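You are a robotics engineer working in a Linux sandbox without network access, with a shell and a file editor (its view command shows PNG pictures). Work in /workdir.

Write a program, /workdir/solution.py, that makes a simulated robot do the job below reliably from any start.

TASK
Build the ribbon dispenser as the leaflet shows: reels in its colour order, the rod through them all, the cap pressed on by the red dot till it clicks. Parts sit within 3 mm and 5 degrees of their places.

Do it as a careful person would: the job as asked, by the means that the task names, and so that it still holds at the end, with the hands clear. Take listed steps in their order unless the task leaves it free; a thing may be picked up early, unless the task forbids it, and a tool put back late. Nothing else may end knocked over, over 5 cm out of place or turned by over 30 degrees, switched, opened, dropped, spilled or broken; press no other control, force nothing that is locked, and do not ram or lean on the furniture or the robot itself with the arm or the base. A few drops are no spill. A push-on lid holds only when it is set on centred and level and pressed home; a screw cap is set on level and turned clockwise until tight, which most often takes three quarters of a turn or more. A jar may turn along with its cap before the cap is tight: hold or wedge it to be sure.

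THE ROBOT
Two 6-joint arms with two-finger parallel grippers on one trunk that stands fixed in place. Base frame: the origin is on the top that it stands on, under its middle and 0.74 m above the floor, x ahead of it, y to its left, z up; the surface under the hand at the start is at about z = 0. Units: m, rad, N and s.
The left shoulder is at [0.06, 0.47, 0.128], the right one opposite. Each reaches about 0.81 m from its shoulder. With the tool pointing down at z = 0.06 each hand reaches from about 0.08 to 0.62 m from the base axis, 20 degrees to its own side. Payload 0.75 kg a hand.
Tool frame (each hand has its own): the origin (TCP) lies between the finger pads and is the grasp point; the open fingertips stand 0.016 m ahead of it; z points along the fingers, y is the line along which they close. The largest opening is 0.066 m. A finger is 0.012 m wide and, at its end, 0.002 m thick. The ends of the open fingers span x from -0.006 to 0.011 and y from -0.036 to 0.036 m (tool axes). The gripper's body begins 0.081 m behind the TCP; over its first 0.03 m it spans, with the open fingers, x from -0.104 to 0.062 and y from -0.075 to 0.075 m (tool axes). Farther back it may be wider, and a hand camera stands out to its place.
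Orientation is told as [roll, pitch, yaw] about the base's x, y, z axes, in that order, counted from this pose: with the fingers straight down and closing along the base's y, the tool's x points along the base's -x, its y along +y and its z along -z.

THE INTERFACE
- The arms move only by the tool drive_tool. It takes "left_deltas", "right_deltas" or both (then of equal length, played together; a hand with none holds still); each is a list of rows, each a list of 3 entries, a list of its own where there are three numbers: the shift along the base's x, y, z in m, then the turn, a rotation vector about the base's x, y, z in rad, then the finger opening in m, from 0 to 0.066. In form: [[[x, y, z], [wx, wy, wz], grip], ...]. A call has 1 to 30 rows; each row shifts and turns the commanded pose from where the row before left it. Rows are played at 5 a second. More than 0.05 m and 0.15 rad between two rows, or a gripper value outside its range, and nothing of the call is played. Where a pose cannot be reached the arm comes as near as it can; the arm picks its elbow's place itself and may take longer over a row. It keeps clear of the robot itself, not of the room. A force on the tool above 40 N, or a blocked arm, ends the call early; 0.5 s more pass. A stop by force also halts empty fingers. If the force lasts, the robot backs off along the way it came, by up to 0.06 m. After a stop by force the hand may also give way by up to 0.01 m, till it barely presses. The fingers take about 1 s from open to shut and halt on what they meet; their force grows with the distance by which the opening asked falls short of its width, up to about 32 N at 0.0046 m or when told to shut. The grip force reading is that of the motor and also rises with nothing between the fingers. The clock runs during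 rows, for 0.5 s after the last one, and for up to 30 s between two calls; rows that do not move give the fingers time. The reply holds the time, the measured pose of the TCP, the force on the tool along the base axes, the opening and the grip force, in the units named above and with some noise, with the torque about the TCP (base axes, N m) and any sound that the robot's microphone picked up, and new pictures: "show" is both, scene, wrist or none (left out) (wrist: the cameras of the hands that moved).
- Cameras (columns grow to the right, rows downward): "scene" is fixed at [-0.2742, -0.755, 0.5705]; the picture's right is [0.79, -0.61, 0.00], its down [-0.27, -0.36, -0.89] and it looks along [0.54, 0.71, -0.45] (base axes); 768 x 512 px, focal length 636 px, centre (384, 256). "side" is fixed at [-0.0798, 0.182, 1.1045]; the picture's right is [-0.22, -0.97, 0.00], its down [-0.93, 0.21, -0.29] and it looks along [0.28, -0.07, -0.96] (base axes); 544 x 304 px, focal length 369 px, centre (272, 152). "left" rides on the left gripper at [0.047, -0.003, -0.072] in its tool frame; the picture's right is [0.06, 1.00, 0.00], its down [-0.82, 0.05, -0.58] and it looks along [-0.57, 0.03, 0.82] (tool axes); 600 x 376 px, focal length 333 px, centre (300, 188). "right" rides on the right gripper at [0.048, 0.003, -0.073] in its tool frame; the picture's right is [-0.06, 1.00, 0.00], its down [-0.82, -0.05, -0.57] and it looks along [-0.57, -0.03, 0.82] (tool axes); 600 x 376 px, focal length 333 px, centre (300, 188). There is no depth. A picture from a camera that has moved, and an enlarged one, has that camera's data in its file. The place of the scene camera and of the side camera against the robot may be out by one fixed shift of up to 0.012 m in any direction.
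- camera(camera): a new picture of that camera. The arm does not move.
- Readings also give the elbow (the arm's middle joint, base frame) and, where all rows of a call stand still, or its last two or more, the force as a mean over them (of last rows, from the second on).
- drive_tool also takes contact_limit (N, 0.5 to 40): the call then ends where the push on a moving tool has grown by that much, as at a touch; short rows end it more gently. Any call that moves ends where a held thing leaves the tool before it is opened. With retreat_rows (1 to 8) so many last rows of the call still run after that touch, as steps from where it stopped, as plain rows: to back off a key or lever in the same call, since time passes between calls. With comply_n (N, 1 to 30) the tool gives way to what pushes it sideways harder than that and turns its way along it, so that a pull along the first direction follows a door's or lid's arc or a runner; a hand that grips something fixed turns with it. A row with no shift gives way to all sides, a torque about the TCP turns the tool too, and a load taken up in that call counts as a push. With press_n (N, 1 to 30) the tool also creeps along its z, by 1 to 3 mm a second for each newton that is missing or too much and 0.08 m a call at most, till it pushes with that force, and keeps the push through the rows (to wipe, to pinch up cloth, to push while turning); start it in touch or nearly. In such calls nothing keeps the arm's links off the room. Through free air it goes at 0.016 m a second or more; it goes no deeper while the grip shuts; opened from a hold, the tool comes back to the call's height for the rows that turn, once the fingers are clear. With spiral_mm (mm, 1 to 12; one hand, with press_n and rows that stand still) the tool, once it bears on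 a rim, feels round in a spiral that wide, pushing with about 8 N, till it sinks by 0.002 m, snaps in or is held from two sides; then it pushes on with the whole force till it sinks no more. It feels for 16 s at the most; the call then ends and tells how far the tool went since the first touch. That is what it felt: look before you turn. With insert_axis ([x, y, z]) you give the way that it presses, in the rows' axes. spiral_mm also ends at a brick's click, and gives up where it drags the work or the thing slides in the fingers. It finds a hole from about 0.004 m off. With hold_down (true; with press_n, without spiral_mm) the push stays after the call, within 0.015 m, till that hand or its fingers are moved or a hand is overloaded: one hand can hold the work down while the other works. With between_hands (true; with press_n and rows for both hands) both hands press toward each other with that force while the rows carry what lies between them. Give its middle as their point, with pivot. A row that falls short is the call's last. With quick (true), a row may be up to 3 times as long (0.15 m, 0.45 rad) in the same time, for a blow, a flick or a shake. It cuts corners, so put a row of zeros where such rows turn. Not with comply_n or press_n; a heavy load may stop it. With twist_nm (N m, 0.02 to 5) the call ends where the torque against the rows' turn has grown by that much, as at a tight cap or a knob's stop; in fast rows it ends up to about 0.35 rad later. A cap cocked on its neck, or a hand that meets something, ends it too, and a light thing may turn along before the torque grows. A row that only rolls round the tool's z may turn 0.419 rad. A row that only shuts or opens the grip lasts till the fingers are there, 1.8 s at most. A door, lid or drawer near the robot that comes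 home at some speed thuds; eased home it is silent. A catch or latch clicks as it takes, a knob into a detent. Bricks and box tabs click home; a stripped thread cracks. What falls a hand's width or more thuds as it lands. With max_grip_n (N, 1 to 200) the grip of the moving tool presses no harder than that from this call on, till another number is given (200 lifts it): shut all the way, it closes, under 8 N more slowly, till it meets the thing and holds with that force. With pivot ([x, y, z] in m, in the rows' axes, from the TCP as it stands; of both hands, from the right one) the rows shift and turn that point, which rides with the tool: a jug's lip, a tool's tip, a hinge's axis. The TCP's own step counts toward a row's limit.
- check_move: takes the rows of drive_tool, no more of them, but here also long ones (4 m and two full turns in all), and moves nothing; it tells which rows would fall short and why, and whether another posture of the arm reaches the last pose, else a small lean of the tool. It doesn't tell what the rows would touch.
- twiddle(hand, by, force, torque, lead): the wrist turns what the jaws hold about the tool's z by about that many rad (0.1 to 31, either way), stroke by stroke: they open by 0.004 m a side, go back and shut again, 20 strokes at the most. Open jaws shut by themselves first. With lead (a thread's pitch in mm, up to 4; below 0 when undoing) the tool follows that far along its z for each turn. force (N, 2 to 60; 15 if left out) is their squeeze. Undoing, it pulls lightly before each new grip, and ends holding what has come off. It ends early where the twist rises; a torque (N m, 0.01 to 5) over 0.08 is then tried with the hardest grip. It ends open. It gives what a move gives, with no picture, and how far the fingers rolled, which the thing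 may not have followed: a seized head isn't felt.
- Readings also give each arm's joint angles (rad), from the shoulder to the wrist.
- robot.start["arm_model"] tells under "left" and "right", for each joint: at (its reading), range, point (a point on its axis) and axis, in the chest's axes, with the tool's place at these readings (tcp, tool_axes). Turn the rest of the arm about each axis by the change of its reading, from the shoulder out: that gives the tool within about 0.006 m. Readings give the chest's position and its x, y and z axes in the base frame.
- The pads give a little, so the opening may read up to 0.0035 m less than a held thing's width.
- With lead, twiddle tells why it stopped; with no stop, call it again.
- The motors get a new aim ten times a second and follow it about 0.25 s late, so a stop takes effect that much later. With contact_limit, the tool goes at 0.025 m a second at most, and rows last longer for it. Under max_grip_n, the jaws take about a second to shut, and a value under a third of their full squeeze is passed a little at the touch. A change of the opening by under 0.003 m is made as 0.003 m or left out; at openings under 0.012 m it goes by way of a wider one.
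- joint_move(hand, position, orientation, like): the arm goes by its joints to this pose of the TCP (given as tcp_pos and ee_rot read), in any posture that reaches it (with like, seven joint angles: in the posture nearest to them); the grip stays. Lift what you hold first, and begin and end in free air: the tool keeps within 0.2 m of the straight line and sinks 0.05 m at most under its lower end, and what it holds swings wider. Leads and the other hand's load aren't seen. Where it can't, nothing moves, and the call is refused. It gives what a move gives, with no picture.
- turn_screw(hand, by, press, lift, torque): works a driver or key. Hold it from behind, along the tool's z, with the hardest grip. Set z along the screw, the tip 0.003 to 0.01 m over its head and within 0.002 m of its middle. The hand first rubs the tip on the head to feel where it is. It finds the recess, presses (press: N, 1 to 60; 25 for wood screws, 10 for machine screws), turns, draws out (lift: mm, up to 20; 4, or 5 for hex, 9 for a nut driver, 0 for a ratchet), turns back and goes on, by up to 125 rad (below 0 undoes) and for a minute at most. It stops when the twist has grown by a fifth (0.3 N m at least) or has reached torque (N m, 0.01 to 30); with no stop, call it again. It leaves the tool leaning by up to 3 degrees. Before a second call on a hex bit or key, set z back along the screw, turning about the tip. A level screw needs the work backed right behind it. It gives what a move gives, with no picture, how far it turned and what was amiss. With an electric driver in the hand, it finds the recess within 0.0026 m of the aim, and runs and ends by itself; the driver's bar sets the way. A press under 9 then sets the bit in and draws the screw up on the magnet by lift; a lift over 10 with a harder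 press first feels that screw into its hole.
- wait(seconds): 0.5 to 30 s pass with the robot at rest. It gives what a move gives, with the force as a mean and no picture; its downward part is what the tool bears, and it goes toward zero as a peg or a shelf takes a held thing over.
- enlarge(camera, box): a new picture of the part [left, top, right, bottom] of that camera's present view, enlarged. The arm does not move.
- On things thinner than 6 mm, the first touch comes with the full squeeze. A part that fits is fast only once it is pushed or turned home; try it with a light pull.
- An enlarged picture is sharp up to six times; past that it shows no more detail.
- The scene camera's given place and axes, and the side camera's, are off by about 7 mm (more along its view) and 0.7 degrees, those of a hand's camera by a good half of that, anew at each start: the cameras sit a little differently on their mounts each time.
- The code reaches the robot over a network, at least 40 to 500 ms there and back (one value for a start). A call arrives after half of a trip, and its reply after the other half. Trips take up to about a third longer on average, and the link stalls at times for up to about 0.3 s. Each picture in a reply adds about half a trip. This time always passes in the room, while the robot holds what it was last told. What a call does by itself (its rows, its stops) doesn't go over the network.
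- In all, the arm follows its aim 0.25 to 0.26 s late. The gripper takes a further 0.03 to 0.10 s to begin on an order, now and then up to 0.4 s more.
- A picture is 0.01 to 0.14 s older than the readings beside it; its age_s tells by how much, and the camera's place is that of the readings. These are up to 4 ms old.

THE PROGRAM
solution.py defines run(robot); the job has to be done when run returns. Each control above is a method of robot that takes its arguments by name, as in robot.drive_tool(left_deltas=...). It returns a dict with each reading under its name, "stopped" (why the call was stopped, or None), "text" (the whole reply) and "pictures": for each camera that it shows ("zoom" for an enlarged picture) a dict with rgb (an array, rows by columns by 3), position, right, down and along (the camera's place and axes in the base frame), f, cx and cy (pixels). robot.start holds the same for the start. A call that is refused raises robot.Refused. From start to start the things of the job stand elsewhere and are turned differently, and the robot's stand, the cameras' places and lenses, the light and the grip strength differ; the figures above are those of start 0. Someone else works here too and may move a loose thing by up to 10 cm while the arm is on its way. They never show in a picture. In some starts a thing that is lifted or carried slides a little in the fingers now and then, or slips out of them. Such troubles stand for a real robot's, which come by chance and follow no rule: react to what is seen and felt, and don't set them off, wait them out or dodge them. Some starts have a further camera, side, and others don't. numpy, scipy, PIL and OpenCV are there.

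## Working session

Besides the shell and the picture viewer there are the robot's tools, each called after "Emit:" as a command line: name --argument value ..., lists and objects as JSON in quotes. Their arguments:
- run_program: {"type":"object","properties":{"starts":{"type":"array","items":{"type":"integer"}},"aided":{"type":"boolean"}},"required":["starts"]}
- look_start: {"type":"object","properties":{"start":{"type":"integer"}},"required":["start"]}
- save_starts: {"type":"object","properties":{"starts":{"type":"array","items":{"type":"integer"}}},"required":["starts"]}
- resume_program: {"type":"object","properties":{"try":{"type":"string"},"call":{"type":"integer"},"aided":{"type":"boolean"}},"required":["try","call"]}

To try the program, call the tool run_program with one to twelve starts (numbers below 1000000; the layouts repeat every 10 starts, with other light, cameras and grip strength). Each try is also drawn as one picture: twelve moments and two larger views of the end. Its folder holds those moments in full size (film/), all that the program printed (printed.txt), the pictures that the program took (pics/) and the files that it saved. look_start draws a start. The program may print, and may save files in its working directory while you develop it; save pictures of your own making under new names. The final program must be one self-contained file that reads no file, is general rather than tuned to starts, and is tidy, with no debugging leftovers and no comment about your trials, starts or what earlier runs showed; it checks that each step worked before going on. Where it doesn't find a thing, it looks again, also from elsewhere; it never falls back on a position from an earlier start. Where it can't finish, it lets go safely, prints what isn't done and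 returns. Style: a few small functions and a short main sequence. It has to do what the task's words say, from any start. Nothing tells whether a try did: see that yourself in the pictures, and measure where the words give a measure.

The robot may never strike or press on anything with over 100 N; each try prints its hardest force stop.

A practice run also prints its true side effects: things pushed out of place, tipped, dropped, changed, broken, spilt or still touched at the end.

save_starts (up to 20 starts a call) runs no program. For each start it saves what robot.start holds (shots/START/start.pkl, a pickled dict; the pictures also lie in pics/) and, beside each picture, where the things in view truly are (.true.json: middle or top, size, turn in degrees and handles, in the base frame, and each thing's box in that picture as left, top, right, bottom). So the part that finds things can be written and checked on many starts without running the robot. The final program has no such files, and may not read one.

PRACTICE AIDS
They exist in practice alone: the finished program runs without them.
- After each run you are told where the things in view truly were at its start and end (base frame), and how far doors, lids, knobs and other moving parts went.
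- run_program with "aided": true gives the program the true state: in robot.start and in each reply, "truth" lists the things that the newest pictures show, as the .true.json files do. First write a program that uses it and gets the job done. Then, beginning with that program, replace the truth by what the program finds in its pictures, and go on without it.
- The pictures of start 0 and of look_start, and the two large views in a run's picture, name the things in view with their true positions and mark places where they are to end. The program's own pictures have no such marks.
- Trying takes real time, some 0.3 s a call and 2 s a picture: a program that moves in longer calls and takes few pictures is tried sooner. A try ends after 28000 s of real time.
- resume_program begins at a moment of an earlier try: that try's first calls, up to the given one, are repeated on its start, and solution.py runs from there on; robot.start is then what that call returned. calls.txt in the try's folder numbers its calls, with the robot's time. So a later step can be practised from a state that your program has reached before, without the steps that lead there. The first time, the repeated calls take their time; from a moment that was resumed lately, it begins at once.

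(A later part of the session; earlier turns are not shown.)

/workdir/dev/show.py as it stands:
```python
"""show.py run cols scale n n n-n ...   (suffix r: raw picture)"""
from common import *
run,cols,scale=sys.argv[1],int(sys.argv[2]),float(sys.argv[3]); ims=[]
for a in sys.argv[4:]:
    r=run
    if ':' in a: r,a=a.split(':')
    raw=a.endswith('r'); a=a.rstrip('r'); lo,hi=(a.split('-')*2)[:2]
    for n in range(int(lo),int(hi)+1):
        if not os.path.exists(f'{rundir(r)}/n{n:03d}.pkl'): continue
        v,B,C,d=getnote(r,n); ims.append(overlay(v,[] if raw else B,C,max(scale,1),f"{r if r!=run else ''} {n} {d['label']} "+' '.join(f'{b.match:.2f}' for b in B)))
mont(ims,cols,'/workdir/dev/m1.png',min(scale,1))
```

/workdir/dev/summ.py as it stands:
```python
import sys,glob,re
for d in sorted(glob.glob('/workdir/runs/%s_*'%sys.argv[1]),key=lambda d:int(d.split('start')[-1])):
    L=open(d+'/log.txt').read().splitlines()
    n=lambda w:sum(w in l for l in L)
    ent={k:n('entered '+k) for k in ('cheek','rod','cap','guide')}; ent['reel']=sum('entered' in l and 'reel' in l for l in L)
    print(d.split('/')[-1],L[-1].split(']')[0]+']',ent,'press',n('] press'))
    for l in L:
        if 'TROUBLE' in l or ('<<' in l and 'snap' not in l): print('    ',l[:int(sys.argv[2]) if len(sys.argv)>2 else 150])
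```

Emit:
run_program --starts '[40,41,42,43,44,45,47,48,49,50,51,52]' --aided true

```text
start 40: the program ran to its end; ended at 912 s after 496 calls; force stops 0; side effects: none; picture: runs/026_start40/film.png
truly, at the start (base frame, m): dispenser base middle [0.202, 0.037, 0.018], turned -94.0 degrees; dispenser cheek middle [0.211, -0.124, 0.043], turned -104.0 degrees; dispenser cheek middle [0.196, -0.182, 0.043], turned -104.0 degrees; red satin reel middle [0.249, 0.284, 0.038], turned -61.0 degrees; yellow satin reel middle [0.19, 0.389, 0.038], turned -61.0 degrees; green satin reel middle [0.278, 0.232, 0.038], turned -61.0 degrees; blue satin reel middle [0.219, 0.336, 0.038], turned -61.0 degrees; guide bar middle [0.171, -0.279, 0.024], turned -104.0 degrees; reel rod middle [0.029, 0.167, 0.024], turned 10.0 degrees; red rod cap middle [-0.001, -0.175, 0.02], turned 123.0 degrees; reel cradle middle [0.234, 0.31, 0.008], turned -61.0 degrees; orange overlock cone middle [0.53, 0.505, 0.051], turned -90.0 degrees; leaflet middle [0.47, 0.051, 0.133], turned -88.0 degrees; parts board middle [0.188, -0.216, 0.009], turned -104.0 degrees; teal overlock cone middle [0.55, 0.58, 0.051], turned -90.0 degrees; rod rest middle [0.03, 0.163, 0.012], turned -80.0 degrees
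truly, at the end (base frame, m): dispenser base middle [0.201, 0.029, 0.018], turned -95.0 degrees; dispenser cheek middle [0.205, -0.052, 0.042], turned -95.0 degrees; dispenser cheek middle [0.218, 0.108, 0.042], turned -95.0 degrees; red satin reel middle [0.216, 0.087, 0.048], turned -95.0 degrees; yellow satin reel middle [0.213, 0.048, 0.048], turned -95.0 degrees; green satin reel middle [0.209, 0.007, 0.048], turned -94.0 degrees; blue satin reel middle [0.206, -0.034, 0.048], turned -95.0 degrees; guide bar middle [0.162, 0.032, 0.027], turned -95.0 degrees; reel rod middle [0.212, 0.034, 0.048], turned -5.0 degrees; red rod cap middle [0.204, -0.071, 0.048], turned 175.0 degrees; reel cradle middle [0.234, 0.31, 0.008], turned -61.0 degrees; parts board middle [0.188, -0.216, 0.009], turned -104.0 degrees; orange overlock cone middle [0.53, 0.505, 0.051], turned -90.0 degrees
Done.

start 41: the program ran to its end; ended at 723 s after 405 calls; force stops 0; side effects: none; picture: runs/026_start41/film.png
truly, at the start (base frame, m): dispenser base middle [0.183, -0.087, 0.018], turned -89.0 degrees; dispenser cheek middle [0.308, -0.195, 0.043], turned -88.0 degrees; dispenser cheek middle [0.31, -0.255, 0.043], turned -88.0 degrees; red satin reel middle [0.168, 0.205, 0.038], turned -99.0 degrees; yellow satin reel middle [0.186, 0.323, 0.038], turned -99.0 degrees; green satin reel middle [0.159, 0.146, 0.038], turned -99.0 degrees; blue satin reel middle [0.177, 0.264, 0.038], turned -99.0 degrees; guide bar middle [0.313, -0.355, 0.024], turned -88.0 degrees; reel rod middle [0.022, 0.214, 0.024], turned 8.0 degrees; red rod cap middle [0.024, -0.224, 0.02], turned 115.0 degrees; leaflet middle [0.417, 0.077, 0.133], turned -93.0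 degrees; orange overlock cone middle [0.53, 0.405, 0.051], turned -90.0 degrees; teal overlock cone middle [0.55, 0.48, 0.051], turned -90.0 degrees; parts board middle [0.311, -0.29, 0.009], turned -88.0 degrees; reel cradle middle [0.173, 0.235, 0.008], turned -99.0 degrees; rod rest middle [0.024, 0.21, 0.012], turned -82.0 degrees
truly, at the end (base frame, m): dispenser base middle [0.182, -0.089, 0.018], turned -89.0 degrees; dispenser cheek middle [0.19, -0.009, 0.042], turned -89.0 degrees; dispenser cheek middle [0.194, -0.169, 0.042], turned -89.0 degrees; red satin reel middle [0.191, -0.03, 0.048], turned -89.0 degrees; yellow satin reel middle [0.192, -0.07, 0.048], turned -89.0 degrees; green satin reel middle [0.192, -0.109, 0.048], turned -89.0 degrees; blue satin reel middle [0.193, -0.15, 0.048], turned -89.0 degrees; guide bar middle [0.143, -0.089, 0.027], turned -89.0 degrees; reel rod middle [0.192, -0.083, 0.048], turned 1.0 degrees; red rod cap middle [0.194, -0.187, 0.048], turned 166.0 degrees; parts board middle [0.311, -0.29, 0.009], turned -88.0 degrees; reel cradle middle [0.169, 0.235, 0.008], turned -99.0 degrees; teal overlock cone middle [0.55, 0.48, 0.051], turned -90.0 degrees; cap rest middle [0.023, -0.224, 0.006], turned -65.0 degrees; rod rest middle [0.022, 0.21, 0.012], turned -82.0 degrees; leaflet middle [0.417, 0.077, 0.133], turned -93.0 degrees
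Done.

start 42: the program ran to its end; ended at 1124 s after 577 calls; force stops 0; side effects: none; picture: runs/026_start42/film.png
truly, at the start (base frame, m): dispenser base middle [0.149, -0.046, 0.018], turned -107.0 degrees; dispenser cheek middle [0.223, -0.265, 0.043], turned -88.0 degrees; dispenser cheek middle [0.225, -0.325, 0.043], turned -88.0 degrees; red satin reel middle [0.32, 0.104, 0.038], turned -77.0 degrees; yellow satin reel middle [0.292, 0.221, 0.038], turned -77.0 degrees; green satin reel middle [0.333, 0.046, 0.038], turned -77.0 degrees; blue satin reel middle [0.306, 0.163, 0.038], turned -77.0 degrees; guide bar middle [0.228, -0.425, 0.024], turned -88.0 degrees; reel rod middle [0.11, 0.257, 0.024], turned -25.0 degrees; red rod cap middle [-0.008, -0.265, 0.02], turned 120.0 degrees; leaflet middle [0.491, -0.124, 0.133], turned -92.0 degrees; reel cradle middle [0.313, 0.133, 0.008], turned -77.0 degrees; rod rest middle [0.109, 0.253, 0.012], turned -115.0 degrees; parts board middle [0.226, -0.36, 0.009], turned -88.0 degrees; orange overlock cone middle [0.53, 0.405, 0.051], turned -90.0 degrees; teal overlock cone middle [0.55, 0.48, 0.051], turned -90.0 degrees
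truly, at the end (base frame, m): dispenser base middle [0.148, -0.051, 0.018], turned -108.0 degrees; dispenser cheek middle [0.182, 0.021, 0.042], turned -108.0 degrees; dispenser cheek middle [0.132, -0.13, 0.042], turned -108.0 degrees; red satin reel middle [0.175, 0.001, 0.048], turned -108.0 degrees; yellow satin reel middle [0.163, -0.037, 0.048], turned -108.0 degrees; green satin reel middle [0.15, -0.075, 0.048], turned -108.0 degrees; blue satin reel middle [0.138, -0.112, 0.048], turned -108.0 degrees; guide bar middle [0.11, -0.039, 0.027], turned -108.0 degrees; reel rod middle [0.159, -0.049, 0.048], turned -18.0 degrees; red rod cap middle [0.126, -0.149, 0.048], turned -18.0 degrees; parts board middle [0.226, -0.36, 0.009], turned -88.0 degrees; rod rest middle [0.109, 0.253, 0.012], turned -115.0 degrees; orange overlock cone middle [0.53, 0.405, 0.051], turned -90.0 degrees; teal overlock cone middle [0.55, 0.48, 0.051], turned -90.0 degrees; reel cradle middle [0.311, 0.133, 0.008], turned -77.0 degrees; cap rest middle [-0.01, -0.266, 0.006], turned -60.0 degrees
Trouble with the cheek: the base is not where it was
Trouble with the red reel: the red reel is not in its place
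Done.

start 43: the program ran to its end; ended at 698 s after 433 calls; force stops 0; side effects: none; picture: runs/026_start43/film.png
truly, at the start (base frame, m): dispenser base middle [0.176, -0.06, 0.018], turned -63.0 degrees; dispenser cheek middle [0.262, -0.234, 0.043], turned -106.0 degrees; dispenser cheek middle [0.245, -0.292, 0.043], turned -106.0 degrees; red satin reel middle [0.162, 0.17, 0.038], turned -104.0 degrees; yellow satin reel middle [0.191, 0.287, 0.038], turned -104.0 degrees; green satin reel middle [0.147, 0.112, 0.038], turned -104.0 degrees; blue satin reel middle [0.176, 0.228, 0.038], turned -104.0 degrees; guide bar middle [0.217, -0.388, 0.024], turned -106.0 degrees; reel rod middle [0.003, 0.222, 0.024], turned -32.0 degrees; red rod cap middle [0.1, -0.238, 0.02], turned 82.0 degrees; leaflet middle [0.427, -0.042, 0.133], turned -92.0 degrees; reel cradle middle [0.169, 0.199, 0.008], turned -104.0 degrees; cap rest middle [0.1, -0.238, 0.006], turned -98.0 degrees; parts board middle [0.236, -0.325, 0.009], turned -106.0 degrees; orange overlock cone middle [0.53, 0.405, 0.051], turned -90.0 degrees; rod rest middle [0.002, 0.218, 0.012], turned -122.0 degrees
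truly, at the end (base frame, m): dispenser base middle [0.177, -0.063, 0.018], turned -62.0 degrees; dispenser cheek middle [0.148, 0.012, 0.042], turned -62.0 degrees; dispenser cheek middle [0.223, -0.129, 0.042], turned -62.0 degrees; red satin reel middle [0.158, -0.006, 0.048], turned -62.0 degrees; yellow satin reel middle [0.176, -0.04, 0.048], turned -62.0 degrees; green satin reel middle [0.196, -0.078, 0.048], turned -62.0 degrees; blue satin reel middle [0.214, -0.112, 0.048], turned -62.0 degrees; guide bar middle [0.142, -0.082, 0.027], turned -62.0 degrees; reel rod middle [0.183, -0.054, 0.048], turned 28.0 degrees; red rod cap middle [0.233, -0.146, 0.048], turned -152.0 degrees; parts board middle [0.235, -0.325, 0.009], turned -106.0 degrees; reel cradle middle [0.167, 0.2, 0.008], turned -104.0 degrees; orange overlock cone middle [0.53, 0.405, 0.051], turned -90.0 degrees; cap rest middle [0.097, -0.238, 0.006], turned -98.0 degrees; rod rest middle [0.001, 0.218, 0.012], turned -122.0 degrees
Done.

start 44: the program ran to its end; ended at 805 s after 487 calls; force stops 0; side effects: none; picture: runs/026_start44/film.png
truly, at the start (base frame, m): dispenser base middle [0.173, -0.049, 0.018], turned -73.0 degrees; dispenser cheek middle [0.267, -0.218, 0.043], turned -98.0 degrees; dispenser cheek middle [0.258, -0.277, 0.043], turned -98.0 degrees; red satin reel middle [0.178, 0.183, 0.038], turned -75.0 degrees; yellow satin reel middle [0.147, 0.3, 0.038], turned -75.0 degrees; green satin reel middle [0.193, 0.125, 0.038], turned -75.0 degrees; blue satin reel middle [0.162, 0.241, 0.038], turned -75.0 degrees; guide bar middle [0.244, -0.376, 0.024], turned -98.0 degrees; reel rod middle [0.028, 0.206, 0.024], turned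 24.0 degrees; red rod cap middle [0.075, -0.286, 0.02], turned 73.0 degrees; parts board middle [0.253, -0.312, 0.009], turned -98.0 degrees; reel cradle middle [0.17, 0.212, 0.008], turned -75.0 degrees; cap rest middle [0.075, -0.286, 0.006], turned -107.0 degrees; orange overlock cone middle [0.53, 0.455, 0.051], turned -90.0 degrees; rod rest middle [0.031, 0.202, 0.012], turned -66.0 degrees
truly, at the end (base frame, m): dispenser base middle [0.174, -0.052, 0.018], turned -74.0 degrees; dispenser cheek middle [0.161, 0.027, 0.042], turned -74.0 degrees; dispenser cheek middle [0.206, -0.126, 0.042], turned -74.0 degrees; red satin reel middle [0.167, 0.007, 0.048], turned -74.0 degrees; yellow satin reel middle [0.179, -0.032, 0.048], turned -74.0 degrees; green satin reel middle [0.189, -0.068, 0.048], turned -76.0 degrees; blue satin reel middle [0.201, -0.108, 0.048], turned -74.0 degrees; guide bar middle [0.136, -0.063, 0.027], turned -74.0 degrees; reel rod middle [0.183, -0.044, 0.048], turned 16.0 degrees; red rod cap middle [0.212, -0.145, 0.048], turned 16.0 degrees; parts board middle [0.253, -0.311, 0.009], turned -98.0 degrees; cap rest middle [0.076, -0.286, 0.006], turned -107.0 degrees; reel cradle middle [0.17, 0.212, 0.008], turned -75.0 degrees; orange overlock cone middle [0.53, 0.455, 0.051], turned -90.0 degrees; rod rest middle [0.031, 0.202, 0.012], turned -66.0 degrees
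Done.

start 45: the program ran to its end; ended at 786 s after 443 calls; force stops 0; side effects: none; picture: runs/026_start45/film.png
truly, at the start (base frame, m): dispenser base middle [0.202, -0.045, 0.018], turned -58.0 degrees; dispenser cheek middle [0.326, -0.224, 0.043], turned -118.0 degrees; dispenser cheek middle [0.298, -0.277, 0.043], turned -118.0 degrees; red satin reel middle [0.223, 0.182, 0.038], turned -76.0 degrees; yellow satin reel middle [0.194, 0.298, 0.038], turned -76.0 degrees; green satin reel middle [0.238, 0.124, 0.038], turned -76.0 degrees; blue satin reel middle [0.208, 0.24, 0.038], turned -76.0 degrees; guide bar middle [0.251, -0.365, 0.024], turned -118.0 degrees; reel rod middle [0.024, 0.224, 0.024], turned -23.0 degrees; red rod cap middle [0.015, -0.286, 0.02], turned 94.0 degrees; leaflet middle [0.464, 0.063, 0.133], turned -95.0 degrees; reel cradle middle [0.216, 0.211, 0.008], turned -76.0 degrees; parts board middle [0.281, -0.307, 0.009], turned -118.0 degrees; rod rest middle [0.023, 0.22, 0.012], turned -113.0 degrees; orange overlock cone middle [0.53, 0.405, 0.051], turned -90.0 degrees
truly, at the end (base frame, m): dispenser base middle [0.205, -0.046, 0.018], turned -57.0 degrees; dispenser cheek middle [0.257, -0.108, 0.042], turned -57.0 degrees; dispenser cheek middle [0.17, 0.026, 0.042], turned -57.0 degrees; red satin reel middle [0.182, 0.009, 0.048], turned -57.0 degrees; yellow satin reel middle [0.204, -0.026, 0.048], turned -57.0 degrees; green satin reel middle [0.225, -0.058, 0.048], turned -57.0 degrees; blue satin reel middle [0.247, -0.092, 0.048], turned -57.0 degrees; guide bar middle [0.172, -0.068, 0.027], turned -57.0 degrees; reel rod middle [0.211, -0.037, 0.048], turned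 33.0 degrees; red rod cap middle [0.268, -0.125, 0.048], turned -147.0 degrees; parts board middle [0.281, -0.307, 0.009], turned -118.0 degrees; reel cradle middle [0.212, 0.211, 0.008], turned -76.0 degrees; orange overlock cone middle [0.53, 0.405, 0.051], turned -90.0 degrees; teal overlock cone middle [0.55, 0.48, 0.051], turned -90.0 degrees; cap rest middle [0.014, -0.286, 0.006], turned -86.0 degrees; rod rest middle [0.022, 0.22, 0.012], turned -113.0 degrees
Done.

start 47: the program ran to its end; ended at 804 s after 447 calls; force stops 0; side effects: none; picture: runs/026_start47/film.png
truly, at the start (base frame, m): dispenser base middle [0.204, -0.039, 0.018], turned -83.0 degrees; dispenser cheek middle [0.232, -0.254, 0.043], turned -81.0 degrees; dispenser cheek middle [0.242, -0.313, 0.043], turned -81.0 degrees; red satin reel middle [0.233, 0.2, 0.038], turned -88.0 degrees; yellow satin reel middle [0.228, 0.32, 0.038], turned -88.0 degrees; green satin reel middle [0.235, 0.14, 0.038], turned -88.0 degrees; blue satin reel middle [0.23, 0.26, 0.038], turned -88.0 degrees; guide bar middle [0.258, -0.412, 0.024], turned -81.0 degrees; reel rod middle [0.085, 0.222, 0.024], turned -1.0 degrees; red rod cap middle [0.144, -0.329, 0.02], turned 101.0 degrees; leaflet middle [0.447, 0.036, 0.133], turned -97.0 degrees; reel cradle middle [0.231, 0.23, 0.008], turned -88.0 degrees; parts board middle [0.247, -0.348, 0.009], turned -81.0 degrees; orange overlock cone middle [0.53, 0.405, 0.051], turned -90.0 degrees; rod rest middle [0.086, 0.218, 0.012], turned -91.0 degrees; cap rest middle [0.144, -0.329, 0.006], turned -79.0 degrees
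truly, at the end (base frame, m): dispenser base middle [0.205, -0.044, 0.018], turned -84.0 degrees; dispenser cheek middle [0.223, -0.122, 0.042], turned -84.0 degrees; dispenser cheek middle [0.206, 0.037, 0.042], turned -84.0 degrees; red satin reel middle [0.208, 0.017, 0.048], turned -84.0 degrees; yellow satin reel middle [0.212, -0.022, 0.048], turned -84.0 degrees; green satin reel middle [0.216, -0.062, 0.048], turned -85.0 degrees; blue satin reel middle [0.221, -0.103, 0.048], turned -84.0 degrees; guide bar middle [0.165, -0.048, 0.027], turned -84.0 degrees; reel rod middle [0.214, -0.037, 0.048], turned 6.0 degrees; red rod cap middle [0.224, -0.141, 0.048], turned 7.0 degrees; parts board middle [0.247, -0.348, 0.009], turned -81.0 degrees; cap rest middle [0.144, -0.329, 0.006], turned -79.0 degrees; reel cradle middle [0.229, 0.229, 0.008], turned -88.0 degrees; orange overlock cone middle [0.53, 0.405, 0.051], turned -90.0 degrees; rod rest middle [0.085, 0.218, 0.012], turned -91.0 degrees; teal overlock cone middle [0.55, 0.48, 0.051], turned -90.0 degrees
Done.

start 48: the program ran to its end; ended at 881 s after 507 calls; force stops 0; side effects: none; picture: runs/026_start48/film.png
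truly, at the start (base frame, m): dispenser base middle [0.143, 0.023, 0.018], turned -75.0 degrees; dispenser cheek middle [0.201, -0.144, 0.043], turned -95.0 degrees; dispenser cheek middle [0.195, -0.204, 0.043], turned -95.0 degrees; red satin reel middle [0.23, 0.293, 0.038], turned -90.0 degrees; yellow satin reel middle [0.231, 0.413, 0.038], turned -90.0 degrees; green satin reel middle [0.23, 0.233, 0.038], turned -90.0 degrees; blue satin reel middle [0.231, 0.353, 0.038], turned -90.0 degrees; guide bar middle [0.187, -0.304, 0.024], turned -95.0 degrees; reel rod middle [0.008, 0.249, 0.024], turned -28.0 degrees; red rod cap middle [0.035, -0.22, 0.02], turned 71.0 degrees; orange overlock cone middle [0.53, 0.505, 0.051], turned -90.0 degrees; reel cradle middle [0.23, 0.323, 0.008], turned -90.0 degrees; teal overlock cone middle [0.55, 0.58, 0.051], turned -90.0 degrees; parts board middle [0.192, -0.239, 0.009], turned -95.0 degrees
truly, at the end (base frame, m): dispenser base middle [0.143, 0.02, 0.018], turned -76.0 degrees; dispenser cheek middle [0.133, 0.1, 0.042], turned -76.0 degrees; dispenser cheek middle [0.172, -0.055, 0.042], turned -76.0 degrees; red satin reel middle [0.138, 0.08, 0.048], turned -76.0 degrees; yellow satin reel middle [0.148, 0.041, 0.048], turned -76.0 degrees; green satin reel middle [0.158, 0.002, 0.048], turned -76.0 degrees; blue satin reel middle [0.167, -0.036, 0.048], turned -76.0 degrees; guide bar middle [0.105, 0.01, 0.027], turned -76.0 degrees; reel rod middle [0.152, 0.028, 0.048], turned 14.0 degrees; red rod cap middle [0.177, -0.073, 0.048], turned -166.0 degrees; reel cradle middle [0.231, 0.323, 0.008], turned -90.0 degrees; parts board middle [0.192, -0.239, 0.009], turned -95.0 degrees; orange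 overlock cone middle [0.53, 0.505, 0.051], turned -90.0 degrees; rod rest middle [0.006, 0.245, 0.012], turned -117.0 degrees; cap rest middle [0.035, -0.22, 0.006], turned -109.0 degrees; teal overlock cone middle [0.55, 0.58, 0.051], turned -90.0 degrees
Trouble with the guide bar: the guide bar is not where it was seen
Done.

start 49: the program ran to its end; ended at 706 s after 428 calls; force stops 0; side effects: none; picture: runs/026_start49/film.png
truly, at the start (base frame, m): dispenser base middle [0.206, 0.063, 0.018], turned -101.0 degrees; dispenser cheek middle [0.268, -0.128, 0.043], turned -123.0 degrees; dispenser cheek middle [0.236, -0.178, 0.043], turned -123.0 degrees; red satin reel middle [0.236, 0.311, 0.038], turned -104.0 degrees; yellow satin reel middle [0.265, 0.427, 0.038], turned -104.0 degrees; green satin reel middle [0.222, 0.252, 0.038], turned -104.0 degrees; blue satin reel middle [0.251, 0.369, 0.038], turned -104.0 degrees; guide bar middle [0.182, -0.262, 0.024], turned -123.0 degrees; reel rod middle [0.058, 0.201, 0.024], turned 23.0 degrees; red rod cap middle [0.062, -0.232, 0.02], turned 58.0 degrees; leaflet middle [0.452, 0.094, 0.133], turned -88.0 degrees; parts board middle [0.217, -0.208, 0.009], turned -123.0 degrees; orange overlock cone middle [0.53, 0.505, 0.051], turned -90.0 degrees; reel cradle middle [0.243, 0.34, 0.008], turned -104.0 degrees; teal overlock cone middle [0.55, 0.58, 0.051], turned -90.0 degrees; rod rest middle [0.061, 0.197, 0.012], turned -67.0 degrees
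truly, at the end (base frame, m): dispenser base middle [0.204, 0.057, 0.018], turned -102.0 degrees; dispenser cheek middle [0.197, -0.024, 0.042], turned -102.0 degrees; dispenser cheek middle [0.231, 0.133, 0.042], turned -102.0 degrees; red satin reel middle [0.226, 0.112, 0.048], turned -102.0 degrees; yellow satin reel middle [0.218, 0.072, 0.048], turned -102.0 degrees; green satin reel middle [0.21, 0.034, 0.048], turned -102.0 degrees; blue satin reel middle [0.201, -0.006, 0.048], turned -102.0 degrees; guide bar middle [0.166, 0.065, 0.027], turned -102.0 degrees; reel rod middle [0.216, 0.06, 0.048], turned -12.0 degrees; red rod cap middle [0.194, -0.042, 0.048], turned 168.0 degrees; reel cradle middle [0.241, 0.341, 0.008], turned -104.0 degrees; orange overlock cone middle [0.53, 0.505, 0.051], turned -90.0 degrees; parts board middle [0.217, -0.208, 0.009], turned -123.0 degrees; cap rest middle [0.061, -0.232, 0.006], turned -122.0 degrees; teal overlock cone middle [0.55, 0.58, 0.051], turned -90.0 degrees; rod rest middle [0.061, 0.197, 0.012], turned -67.0 degrees
Done.

start 50: the program ran to its end; ended at 729 s after 409 calls; force stops 0; side effects: none; picture: runs/026_start50/film.png
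truly, at the start (base frame, m): dispenser base middle [0.202, 0.037, 0.018], turned -94.0 degrees; dispenser cheek middle [0.211, -0.124, 0.043], turned -104.0 degrees; dispenser cheek middle [0.196, -0.182, 0.043], turned -104.0 degrees; red satin reel middle [0.249, 0.284, 0.038], turned -61.0 degrees; yellow satin reel middle [0.19, 0.389, 0.038], turned -61.0 degrees; green satin reel middle [0.278, 0.232, 0.038], turned -61.0 degrees; blue satin reel middle [0.219, 0.336, 0.038], turned -61.0 degrees; guide bar middle [0.171, -0.279, 0.024], turned -104.0 degrees; reel rod middle [0.029, 0.167, 0.024], turned 10.0 degrees; red rod cap middle [-0.001, -0.175, 0.02], turned 123.0 degrees; reel cradle middle [0.234, 0.31, 0.008], turned -61.0 degrees; orange overlock cone middle [0.53, 0.505, 0.051], turned -90.0 degrees; teal overlock cone middle [0.55, 0.58, 0.051], turned -90.0 degrees; parts board middle [0.188, -0.216, 0.009], turned -104.0 degrees; leaflet middle [0.47, 0.051, 0.133], turned -88.0 degrees; rod rest middle [0.03, 0.163, 0.012], turned -80.0 degrees
truly, at the end (base frame, m): dispenser base middle [0.202, 0.033, 0.018], turned -94.0 degrees; dispenser cheek middle [0.206, -0.048, 0.042], turned -94.0 degrees; dispenser cheek middle [0.218, 0.112, 0.042], turned -94.0 degrees; red satin reel middle [0.217, 0.091, 0.048], turned -94.0 degrees; yellow satin reel middle [0.214, 0.05, 0.048], turned -94.0 degrees; green satin reel middle [0.211, 0.011, 0.048], turned -94.0 degrees; blue satin reel middle [0.208, -0.029, 0.048], turned -94.0 degrees; guide bar middle [0.163, 0.036, 0.027], turned -94.0 degrees; reel rod middle [0.213, 0.038, 0.048], turned -4.0 degrees; red rod cap middle [0.205, -0.067, 0.048], turned 176.0 degrees; reel cradle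 middle [0.233, 0.31, 0.008], turned -61.0 degrees; parts board middle [0.188, -0.216, 0.009], turned -104.0 degrees; orange overlock cone middle [0.53, 0.505, 0.051], turned -90.0 degrees; teal overlock cone middle [0.55, 0.58, 0.051], turned -90.0 degrees
Done.

start 51: the program ran to its end; ended at 719 s after 449 calls; force stops 0; side effects: none; picture: runs/026_start51/film.png
truly, at the start (base frame, m): dispenser base middle [0.183, -0.087, 0.018], turned -89.0 degrees; dispenser cheek middle [0.308, -0.195, 0.043], turned -88.0 degrees; dispenser cheek middle [0.31, -0.255, 0.043], turned -88.0 degrees; red satin reel middle [0.168, 0.205, 0.038], turned -99.0 degrees; yellow satin reel middle [0.186, 0.324, 0.038], turned -99.0 degrees; green satin reel middle [0.159, 0.146, 0.038], turned -99.0 degrees; blue satin reel middle [0.177, 0.264, 0.038], turned -99.0 degrees; guide bar middle [0.313, -0.355, 0.024], turned -88.0 degrees; reel rod middle [0.022, 0.214, 0.024], turned 8.0 degrees; red rod cap middle [0.024, -0.224, 0.02], turned 115.0 degrees; orange overlock cone middle [0.53, 0.405, 0.051], turned -90.0 degrees; leaflet middle [0.417, 0.077, 0.133], turned -93.0 degrees; parts board middle [0.311, -0.29, 0.009], turned -88.0 degrees; teal overlock cone middle [0.55, 0.48, 0.051], turned -90.0 degrees; reel cradle middle [0.172, 0.235, 0.008], turned -99.0 degrees; rod rest middle [0.023, 0.21, 0.012], turned -82.0 degrees
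truly, at the end (base frame, m): dispenser base middle [0.184, -0.089, 0.018], turned -89.0 degrees; dispenser cheek middle [0.195, -0.169, 0.042], turned -89.0 degrees; dispenser cheek middle [0.192, -0.009, 0.042], turned -89.0 degrees; red satin reel middle [0.193, -0.03, 0.048], turned -89.0 degrees; yellow satin reel middle [0.194, -0.07, 0.048], turned -89.0 degrees; green satin reel middle [0.194, -0.109, 0.048], turned -89.0 degrees; blue satin reel middle [0.195, -0.15, 0.048], turned -89.0 degrees; guide bar middle [0.144, -0.089, 0.027], turned -89.0 degrees; reel rod middle [0.194, -0.083, 0.048], turned 1.0 degrees; red rod cap middle [0.196, -0.188, 0.048], turned -179.0 degrees; parts board middle [0.311, -0.29, 0.009], turned -88.0 degrees; reel cradle middle [0.169, 0.235, 0.008], turned -99.0 degrees; orange overlock cone middle [0.53, 0.405, 0.051], turned -90.0 degrees; teal overlock cone middle [0.55, 0.48, 0.051], turned -90.0 degrees; cap rest middle [0.023, -0.224, 0.006], turned -65.0 degrees; rod rest middle [0.022, 0.21, 0.012], turned -82.0 degrees
Done.

start 52: the program ran to its end; ended at 695 s after 452 calls; force stops 0; side effects: none; picture: runs/026_start52/film.png
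truly, at the start (base frame, m): dispenser base middle [0.149, -0.046, 0.018], turned -107.0 degrees; dispenser cheek middle [0.223, -0.265, 0.043], turned -88.0 degrees; dispenser cheek middle [0.225, -0.325, 0.043], turned -88.0 degrees; red satin reel middle [0.32, 0.104, 0.038], turned -77.0 degrees; yellow satin reel middle [0.292, 0.221, 0.038], turned -77.0 degrees; green satin reel middle [0.333, 0.046, 0.038], turned -77.0 degrees; blue satin reel middle [0.306, 0.163, 0.038], turned -77.0 degrees; guide bar middle [0.228, -0.425, 0.024], turned -88.0 degrees; reel rod middle [0.11, 0.257, 0.024], turned -25.0 degrees; red rod cap middle [-0.008, -0.265, 0.02], turned 120.0 degrees; leaflet middle [0.491, -0.124, 0.133], turned -92.0 degrees; reel cradle middle [0.313, 0.133, 0.008], turned -77.0 degrees; rod rest middle [0.109, 0.253, 0.012], turned -115.0 degrees; parts board middle [0.226, -0.36, 0.009], turned -88.0 degrees; orange overlock cone middle [0.53, 0.405, 0.051], turned -90.0 degrees
truly, at the end (base frame, m): dispenser base middle [0.149, -0.046, 0.018], turned -107.0 degrees; dispenser cheek middle [0.135, -0.125, 0.042], turned -107.0 degrees; dispenser cheek middle [0.182, 0.027, 0.042], turned -107.0 degrees; red satin reel middle [0.176, 0.009, 0.048], turned -107.0 degrees; yellow satin reel middle [0.164, -0.032, 0.048], turned -107.0 degrees; green satin reel middle [0.152, -0.07, 0.048], turned -107.0 degrees; blue satin reel middle [0.14, -0.108, 0.048], turned -107.0 degrees; guide bar middle [0.111, -0.034, 0.027], turned -107.0 degrees; reel rod middle [0.16, -0.044, 0.048], turned -17.0 degrees; red rod cap middle [0.129, -0.144, 0.048], turned 163.0 degrees; parts board middle [0.227, -0.36, 0.009], turned -88.0 degrees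; orange overlock cone middle [0.53, 0.405, 0.051], turned -90.0 degrees; rod rest middle [0.109, 0.253, 0.012], turned -115.0 degrees; teal overlock cone middle [0.55, 0.48, 0.051], turned -90.0 degrees; reel cradle middle [0.311, 0.133, 0.008], turned -76.0 degrees; cap rest middle [-0.009, -0.265, 0.006], turned -60.0 degrees
Done.
```

```bash
cd /workdir && cp -r src src_v21 && ls runs/026_start42 | grep -v "^n[0-9]"; python3 dev/summ.py 026 150; grep -n -B8 -A6 "TROUBLE" runs/026_start42/log.txt | grep -v "truth" | cut -c1-230
```

```text
calls.txt
film
film.png
log.txt
moves.pkl
pics
printed.txt
solution.py
state0.pkl
state1.pkl
state2.pkl
state3.pkl
state4.pkl
state5.pkl
state6.pkl
state7.pkl
state8.pkl
state9.pkl
026_start40 [c491 t894 p133] {'cheek': 5, 'rod': 2, 'cap': 1, 'guide': 1, 'reel': 4} press 10
026_start41 [c398 t703 p84] {'cheek': 2, 'rod': 2, 'cap': 1, 'guide': 1, 'reel': 4} press 8
026_start42 [c570 t1104 p236] {'cheek': 3, 'rod': 2, 'cap': 1, 'guide': 1, 'reel': 5} press 23
     [c53 t102 p14] TROUBLE cheek the base is not where it was
     [c286 t517 p45] TROUBLE red reel the red reel is not in its place
026_start43 [c426 t679 p87] {'cheek': 2, 'rod': 2, 'cap': 1, 'guide': 1, 'reel': 4} press 16
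026_start44 [c481 t776 p116] {'cheek': 2, 'rod': 2, 'cap': 1, 'guide': 1, 'reel': 4} press 31
026_start45 [c437 t768 p97] {'cheek': 2, 'rod': 2, 'cap': 1, 'guide': 1, 'reel': 4} press 14
026_start47 [c441 t784 p66] {'cheek': 2, 'rod': 2, 'cap': 1, 'guide': 1, 'reel': 4} press 9
026_start48 [c502 t850 p164] {'cheek': 2, 'rod': 2, 'cap': 1, 'guide': 2, 'reel': 4} press 13
     [c410 t686 p87] TROUBLE guide bar the guide bar is not where it was seen
026_start49 [c423 t689 p67] {'cheek': 3, 'rod': 2, 'cap': 1, 'guide': 1, 'reel': 5} press 8
026_start50 [c404 t711 p77] {'cheek': 2, 'rod': 2, 'cap': 1, 'guide': 1, 'reel': 4} press 22
026_start51 [c443 t701 p62] {'cheek': 2, 'rod': 2, 'cap': 1, 'guide': 1, 'reel': 4} press 21
026_start52 [c445 t676 p62] {'cheek': 2, 'rod': 2, 'cap': 1, 'guide': 1, 'reel': 4} press 7
34-[c40 t80 p12] entered cheek [-2.07 -0.44  9.47 -0.18 -0.96 -0.23] in hand [  -0.72   -0.08   -3.48 -176.6     0.26   34.28]
35-[c48 t93 p12] #16 sight [-0.1  3.1  0.1  1.5  0.4  1.7] ['BASE 0.76/200 [-0.2  0.1 -0.1  0.2  0.1  0.1]']
36-[c48 t93 p12]    learn right [0.11 3.03 0.09 1.38 0.08 1.58] chi 69.89
37-[c48 t93 p12]    learn right [0.11 3.03 0.09 1.38 0.08 1.58] chi 22.49
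38-[c48 t93 p14] #17 measure cheek [-0.  -0.  -0.1 -0.1 -1.   0.1] ['CHEEK 0.82/204 [-0.  -0.  -0.1 -0.1 -1.   0.1]']
40-[c48 t93 p14] line up cheek [ 0.  0. 13.] [ 0.19  1.05 -0.55 -1.36 -1.38 -1.52] in hand [ -0.71  -0.06  -3.42 176.35  -0.39 -35.87]
41-[c53 t102 p14] #18 sight [-1.6  2.2 -0.8  0.6  0.6  1.9] ['BASE 0.62/191 [-0.2  0.2 -0.2  0.   0.2  0.2]']
42:[c53 t102 p14] TROUBLE cheek the base is not where it was
43-[c63 t125 p15] #19 mount ['None 0.97/127 [ 0.8 -0.9 -7.6  0.3 -0.2  0.1]']
44-[c63 t125 p17] #20 base ['None 0.97/309 [-0.3 -0.1  0.3 -0.   0.1  0. ]']
45-[c63 t125 p17]    learn left [21.44  8.26  8.84  2.73 -1.36 -1.74] chi 3.95
46-[c66 t133 p18] #21 sight [ 0.9  1.1  1.2 -0.2 -0.1  0.2] ['BASE 0.96/483 [ 0. -0. -0. -0. -0. -0.]']
47-[c66 t133 p18]    learn left [ 1.53  0.4   1.31  0.15 -0.14  0.15] chi 0.92
48-[c69 t138 p18] #22 sight [ 0.1 -0.2 -0.1  0.4  0.1 -0.1] ['BASE 0.96/481 [-0.  0.  0.  0. -0.  0.]']
--
257-[c284 t514 p45] #102 sight [ 0.5 -0.2  0.1 -0.2 -0.1 -0. ] ['BASE 0.93/192 [-0.   0.   0.1  0.2  0.2 -0. ]', 'CHEEK 0.90/132', 'CHEEK 0.93/31', 'REEL 0.96/231', 'REEL 0.98/205', 'REEL 0.99/160', 'REEL 0.99/136']
258-[c284 t514 p45]    learn left [ 0.5  -0.34 -0.05  0.09 -0.16 -0.02] chi 1.45
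259-[c284 t514 p45] #103 measure red reel [ 0.6  0.2 -0.4 -0.1 -4.5  0. ] ['REEL 0.98/210 [ 0.6  0.2 -0.4 -0.1 -4.5  0. ]']
260-[c284 t514 p45] placed red reel True [ 0.63  0.24 -0.37 -0.15 -4.46  0.01]
261-[c286 t517 p45] #104 sight [-0.6  0.2  0.1  0.1  0.   0. ] ['BASE 0.97/158 [-0.1  0.1  0.2  0.3  0.1 -0. ]', 'CHEEK 0.89/150', 'CHEEK 0.89/33', 'REEL 0.94/251', 'REEL 0.99/211', 'REEL 0.99/169', 'REEL 0.99/143']
262-[c286 t517 p45]    learn left [-0.38  0.06  0.09  0.2  -0.11  0.02] chi 0.99
263-[c286 t517 p45] #105 measure red reel [ 1.1  0.2 -0.8 -0.5 -4.1 -0.1] ['REEL 0.99/225 [ 1.1  0.2 -0.8 -0.5 -4.1 -0.1]']
264-[c286 t517 p45] placed red reel True [ 1.12  0.24 -0.84 -0.53 -4.12 -0.06]
265:[c286 t517 p45] TROUBLE red reel the red reel is not in its place
266-[c291 t524 p45] hold (0, 0, 3) 20 0 margin 10
267-[c294 t528 p45] #106 pick red reel [ 0.2 -0.3 -0.1 -0.3  0.1  0.1] z 47.6 ['REEL 0.99/209 [ 0.2 -0.3 -0.1 -0.3  0.1  0.1]']
268-[c295 t528 p45] hold (0, 0, 3) 20 0 margin 10
269-[c299 t536 p45] grip 54.0 [-0.83  0.18  0.   -0.31 -0.    0.19]
270-[c303 t543 p50] #107 sight [-0.5 -0.1 -0.1 -0.5  0.  -0.1] ['BASE 0.90/131 [-0.1 -0.   0.   0.1 -0.1 -0.1]', 'CHEEK 0.00/0', 'CHEEK 0.00/0', 'REEL 0.45/42', 'REEL 0.00/0', 'REEL 0.00/0']
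271-[c303 t543 p50]    learn left [-0.73 -0.09 -0.02 -0.3  -0.09 -0.07] chi 1.12
```

```bash
cd /workdir && grep -n -B32 -A8 "TROUBLE" runs/026_start48/log.txt | grep -v "truth\|unreach" | cut -c1-200
```

```text
384-[c367 t632 p79]    learn right [ 0.87 -1.11 -0.12 -0.15  0.1   0.07] chi 5.16
385-[c367 t632 p79] #138 measure cap [ 0.6  0.8 -0.4 -0.1  0.1 -0.2] ['CAP 0.95/77 [ 0.6  0.8 -0.4 -0.1  0.1 -0.2]']
386-[c367 t632 p79] placed cap True [ 0.61  0.76 -0.39 -0.07  0.12 -0.2 ]
387-[c367 t632 p79] STEP 9 call 367
388-[c372 t647 p79] helper left 45 [-70.91 157.77 170.63]
389-[c375 t653 p83] #139 rest ['BOARD 0.91/255 [ 0.2  0.1  0.5 -0.  -0.1  0. ]']
390-[c375 t653 p83] #140 guide bar ['BAR 0.95/126 [-0.4 -0.6 -0.1  1.7 -0.  -0.1]']
391-[c376 t653 p83] hold (0, 0, 13.5) 5 0 margin 10
392-[c380 t664 p84] #141 pick guide bar [-2.3  0.3 -3.4 -0.2  0.7  0.2] z 22.8 ['BAR 0.87/123 [-2.3  0.3 -3.4 -0.2  0.7  0.2]']
395-[c383 t664 p84] hold (0, 0, 13.5) 12 0 margin 10
396-[c385 t668 p85] #142 pick guide bar [ 3.   0.4 -0.7  0.   0.9  0.2] z 22.1 ['BAR 0.89/115 [ 3.   0.4 -0.7  0.   0.9  0.2]']
402-[c391 t668 p86] hold (0, 0, 13.5) -5 -13 margin 10
403-[c394 t675 p86] #143 pick guide bar [-1.1 -1.1 -0.6  0.5 -0.8 -0.5] z 21.5 ['BAR 0.96/193 [-1.1 -1.1 -0.6  0.5 -0.8 -0.5]']
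404-[c395 t675 p86] hold (0, 0, 13.5) 5 0 margin 10
405-[c397 t677 p86] #144 pick guide bar [1.1 0.8 1.6 0.2 0.4 0.2] z 23.1 ['BAR 0.91/121 [1.1 0.8 1.6 0.2 0.4 0.2]']
410-[c402 t677 p87] hold (0, 0, 13.5) 5 -13 margin 10
411-[c405 t682 p87] #145 pick guide bar [-1.8 -0.5 -1.7 -0.1  0.9 -0.4] z 21.5 ['BAR 0.93/179 [-1.8 -0.5 -1.7 -0.1  0.9 -0.4]']
414-[c408 t682 p87] hold (0, 0, 13.5) 12 0 margin 10
415-[c410 t686 p87] #146 pick guide bar [ 1.9  0.7  0.1 -0.3 -0.8  0.6] z 21.6 ['BAR 0.92/114 [ 1.9  0.7  0.1 -0.3 -0.8  0.6]']
416:[c410 t686 p87] TROUBLE guide bar the guide bar is not where it was seen
```

```bash
cd /workdir && grep "unreach" runs/026_start48/log.txt | tail -8 | cut -c1-200; sed -n 14,42p runs/026_start42/log.txt | cut -c1-200; python3 dev/show.py 026_start42 2 1.2 12 14 16 18
```

```text
[c422 t692 p88]    unreachable right hand would fall short: row 7 (row 7: the arm would meet the robot's body; short by 0.008 m and 0.0 rad; another posture of the arm reaches the last pose)
[c431 t705 p91]    unreachable right hand would fall short: row 7 (row 7: the arm would meet the robot's body; short by 0.005 m and 0.0 rad; another posture of the arm reaches the last pose)
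[c432 t705 p91]    unreachable right hand would fall short: row 7 (row 7: the arm would meet the robot's body; short by 0.006 m and 0.0 rad; another posture of the arm reaches the last pose)
[c433 t705 p91]    unreachable right hand would fall short: row 7 (row 7: the arm would meet the robot's body; short by 0.003 m and 0.0 rad; another posture of the arm reaches the last pose)
[c434 t705 p91]    unreachable right hand would fall short: row 7 (row 7: the arm would meet the robot's body; short by 0.008 m and 0.0 rad; another posture of the arm reaches the last pose)
[c435 t705 p91]    unreachable right hand would fall short: row 7 (row 7: the arm would meet the robot's body; short by 0.003 m and 0.0 rad; another posture of the arm reaches the last pose)
[c436 t705 p91]    unreachable right hand would fall short: row 7 (row 7: the arm would meet the robot's body; short by 0.006 m and 0.0 rad; another posture of the arm reaches the last pose)
[c441 t712 p91]    unreachable right hand would fall short: row 7 (row 7: the arm would meet the robot's body; short by 0.003 m and 0.0 rad; another posture of the arm reaches the last pose)
[c28 t58 p8] grip 54.8 [ 0.06 -0.05 -0.64  0.19 -0.29 -0.24]
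[c34 t70 p8] #8 sight [ 0.1  0.4 -2.4 -0.5  0.  -0. ] ['BASE 0.96/160 [-0.   0.1 -0.1 -0.1  0.   0. ]']
[c34 t70 p8]    learn right [ 0.4   0.38 -2.37 -0.39 -0.16  0.05] chi 1.42
[c34 t70 p9] #9 measure cheek [1.1 0.1 0.1 0.1 0.5 1.3] ['CHEEK 0.79/218 [1.1 0.1 0.1 0.1 0.5 1.3]']
[c34 t70 p9]    truth dispenser cheek est-true [-2.31  3.61  0.38] yaw -107.0 tilt 1 est pitch -0.33
[c36 t74 p9] #10 sight [-0.3  0.2 -0.   0.1 -0.1  0. ] ['BASE 0.91/175 [-0.  0.  0. -0. -0.  0.]']
[c36 t74 p9]    learn right [-0.36  0.21 -0.19 -0.19 -0.25  0.04] chi 1.17
[c36 t74 p10] #11 measure cheek [-0.  -0.1 -0.   0.2 -0.6 -1. ] ['CHEEK 0.86/219 [-0.  -0.1 -0.   0.2 -0.6 -1. ]']
[c36 t74 p10]    truth dispenser cheek est-true [-0.84  3.91  0.22] yaw -109.0 tilt 1 est pitch 0.5
[c36 t74 p10] line up cheek [-1.  0. 22.] [ 0.21 -1.33  0.63 -0.11 -0.28 -1.33] in hand [  -0.07   -0.05   -3.28 -177.03    0.39   31.47]
[c38 t77 p10] #12 sight [ 0.1  0.1  0.3 -0.1 -0.   0.1] ['BASE 0.94/202 [ 0.  0.  0. -0. -0.  0.]']
[c38 t77 p10]    learn right [-0.03  0.19  0.17 -0.18 -0.25  0.09] chi 1.15
[c38 t77 p11] #13 measure cheek [0.1 0.  0.  0.1 0.1 0.4] ['CHEEK 0.87/210 [0.1 0.  0.  0.1 0.1 0.4]']
[c38 t77 p11]    truth dispenser cheek est-true [-1.2   3.79 -0.51] yaw -107.0 tilt 0 est pitch 0.0
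[c38 t77 p11] line up cheek [ 0.  0. 13.] [-0.01 -0.46 -0.28  0.09  0.22  0.5 ] in hand [   0.01   -0.09   -3.31 -177.05    1.1    31.32]
[c39 t80 p11] enter cheek [-1.21 -0.32  8.77  0.01  0.79  0.05] [-1.5 -7.7 -0.1]
[c40 t80 p11] #14 sight [ 0.4 -0.2 -0.1 -0.  -0.2 -0.2] ['BASE 0.94/203 [ 0. -0.  0. -0. -0. -0.]']
[c40 t80 p11]    learn right [ 0.35 -0.12  0.05 -0.13 -0.38 -0.17] chi 2.18
[c40 t80 p12] #15 measure cheek [-0.6  0.   0.4 -0.2 -1.9 -0.5] ['CHEEK 0.86/179 [-0.6  0.   0.4 -0.2 -1.9 -0.5]']
[c40 t80 p12]    truth dispenser cheek est-true [-2.11  3.37  0.01] yaw -108.0 tilt 2 est pitch 1.3
[c40 t80 p12] entered cheek [-2.07 -0.44  9.47 -0.18 -0.96 -0.23] in hand [  -0.72   -0.08   -3.48 -176.6     0.26   34.28]
[c48 t93 p12] #16 sight [-0.1  3.1  0.1  1.5  0.4  1.7] ['BASE 0.76/200 [-0.2  0.1 -0.1  0.2  0.1  0.1]']
[c48 t93 p12]    learn right [0.11 3.03 0.09 1.38 0.08 1.58] chi 69.89
[c48 t93 p12]    learn right [0.11 3.03 0.09 1.38 0.08 1.58] chi 22.49
[c48 t93 p14] #17 measure cheek [-0.  -0.  -0.1 -0.1 -1.   0.1] ['CHEEK 0.82/204 [-0.  -0.  -0.1 -0.1 -1.   0.1]']
[c48 t93 p14]    truth dispenser cheek est-true [-0.59  3.74 -0.18] yaw -107.0 tilt 1 est pitch 1.3
[c48 t93 p14] line up cheek [ 0.  0. 13.] [ 0.19  1.05 -0.55 -1.36 -1.38 -1.52] in hand [ -0.71  -0.06  -3.42 176.35  -0.39 -35.87]
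[c53 t102 p14] #18 sight [-1.6  2.2 -0.8  0.6  0.6  1.9] ['BASE 0.62/191 [-0.2  0.2 -0.2  0.   0.2  0.2]']
[c53 t102 p14] TROUBLE cheek the base is not where it was
```

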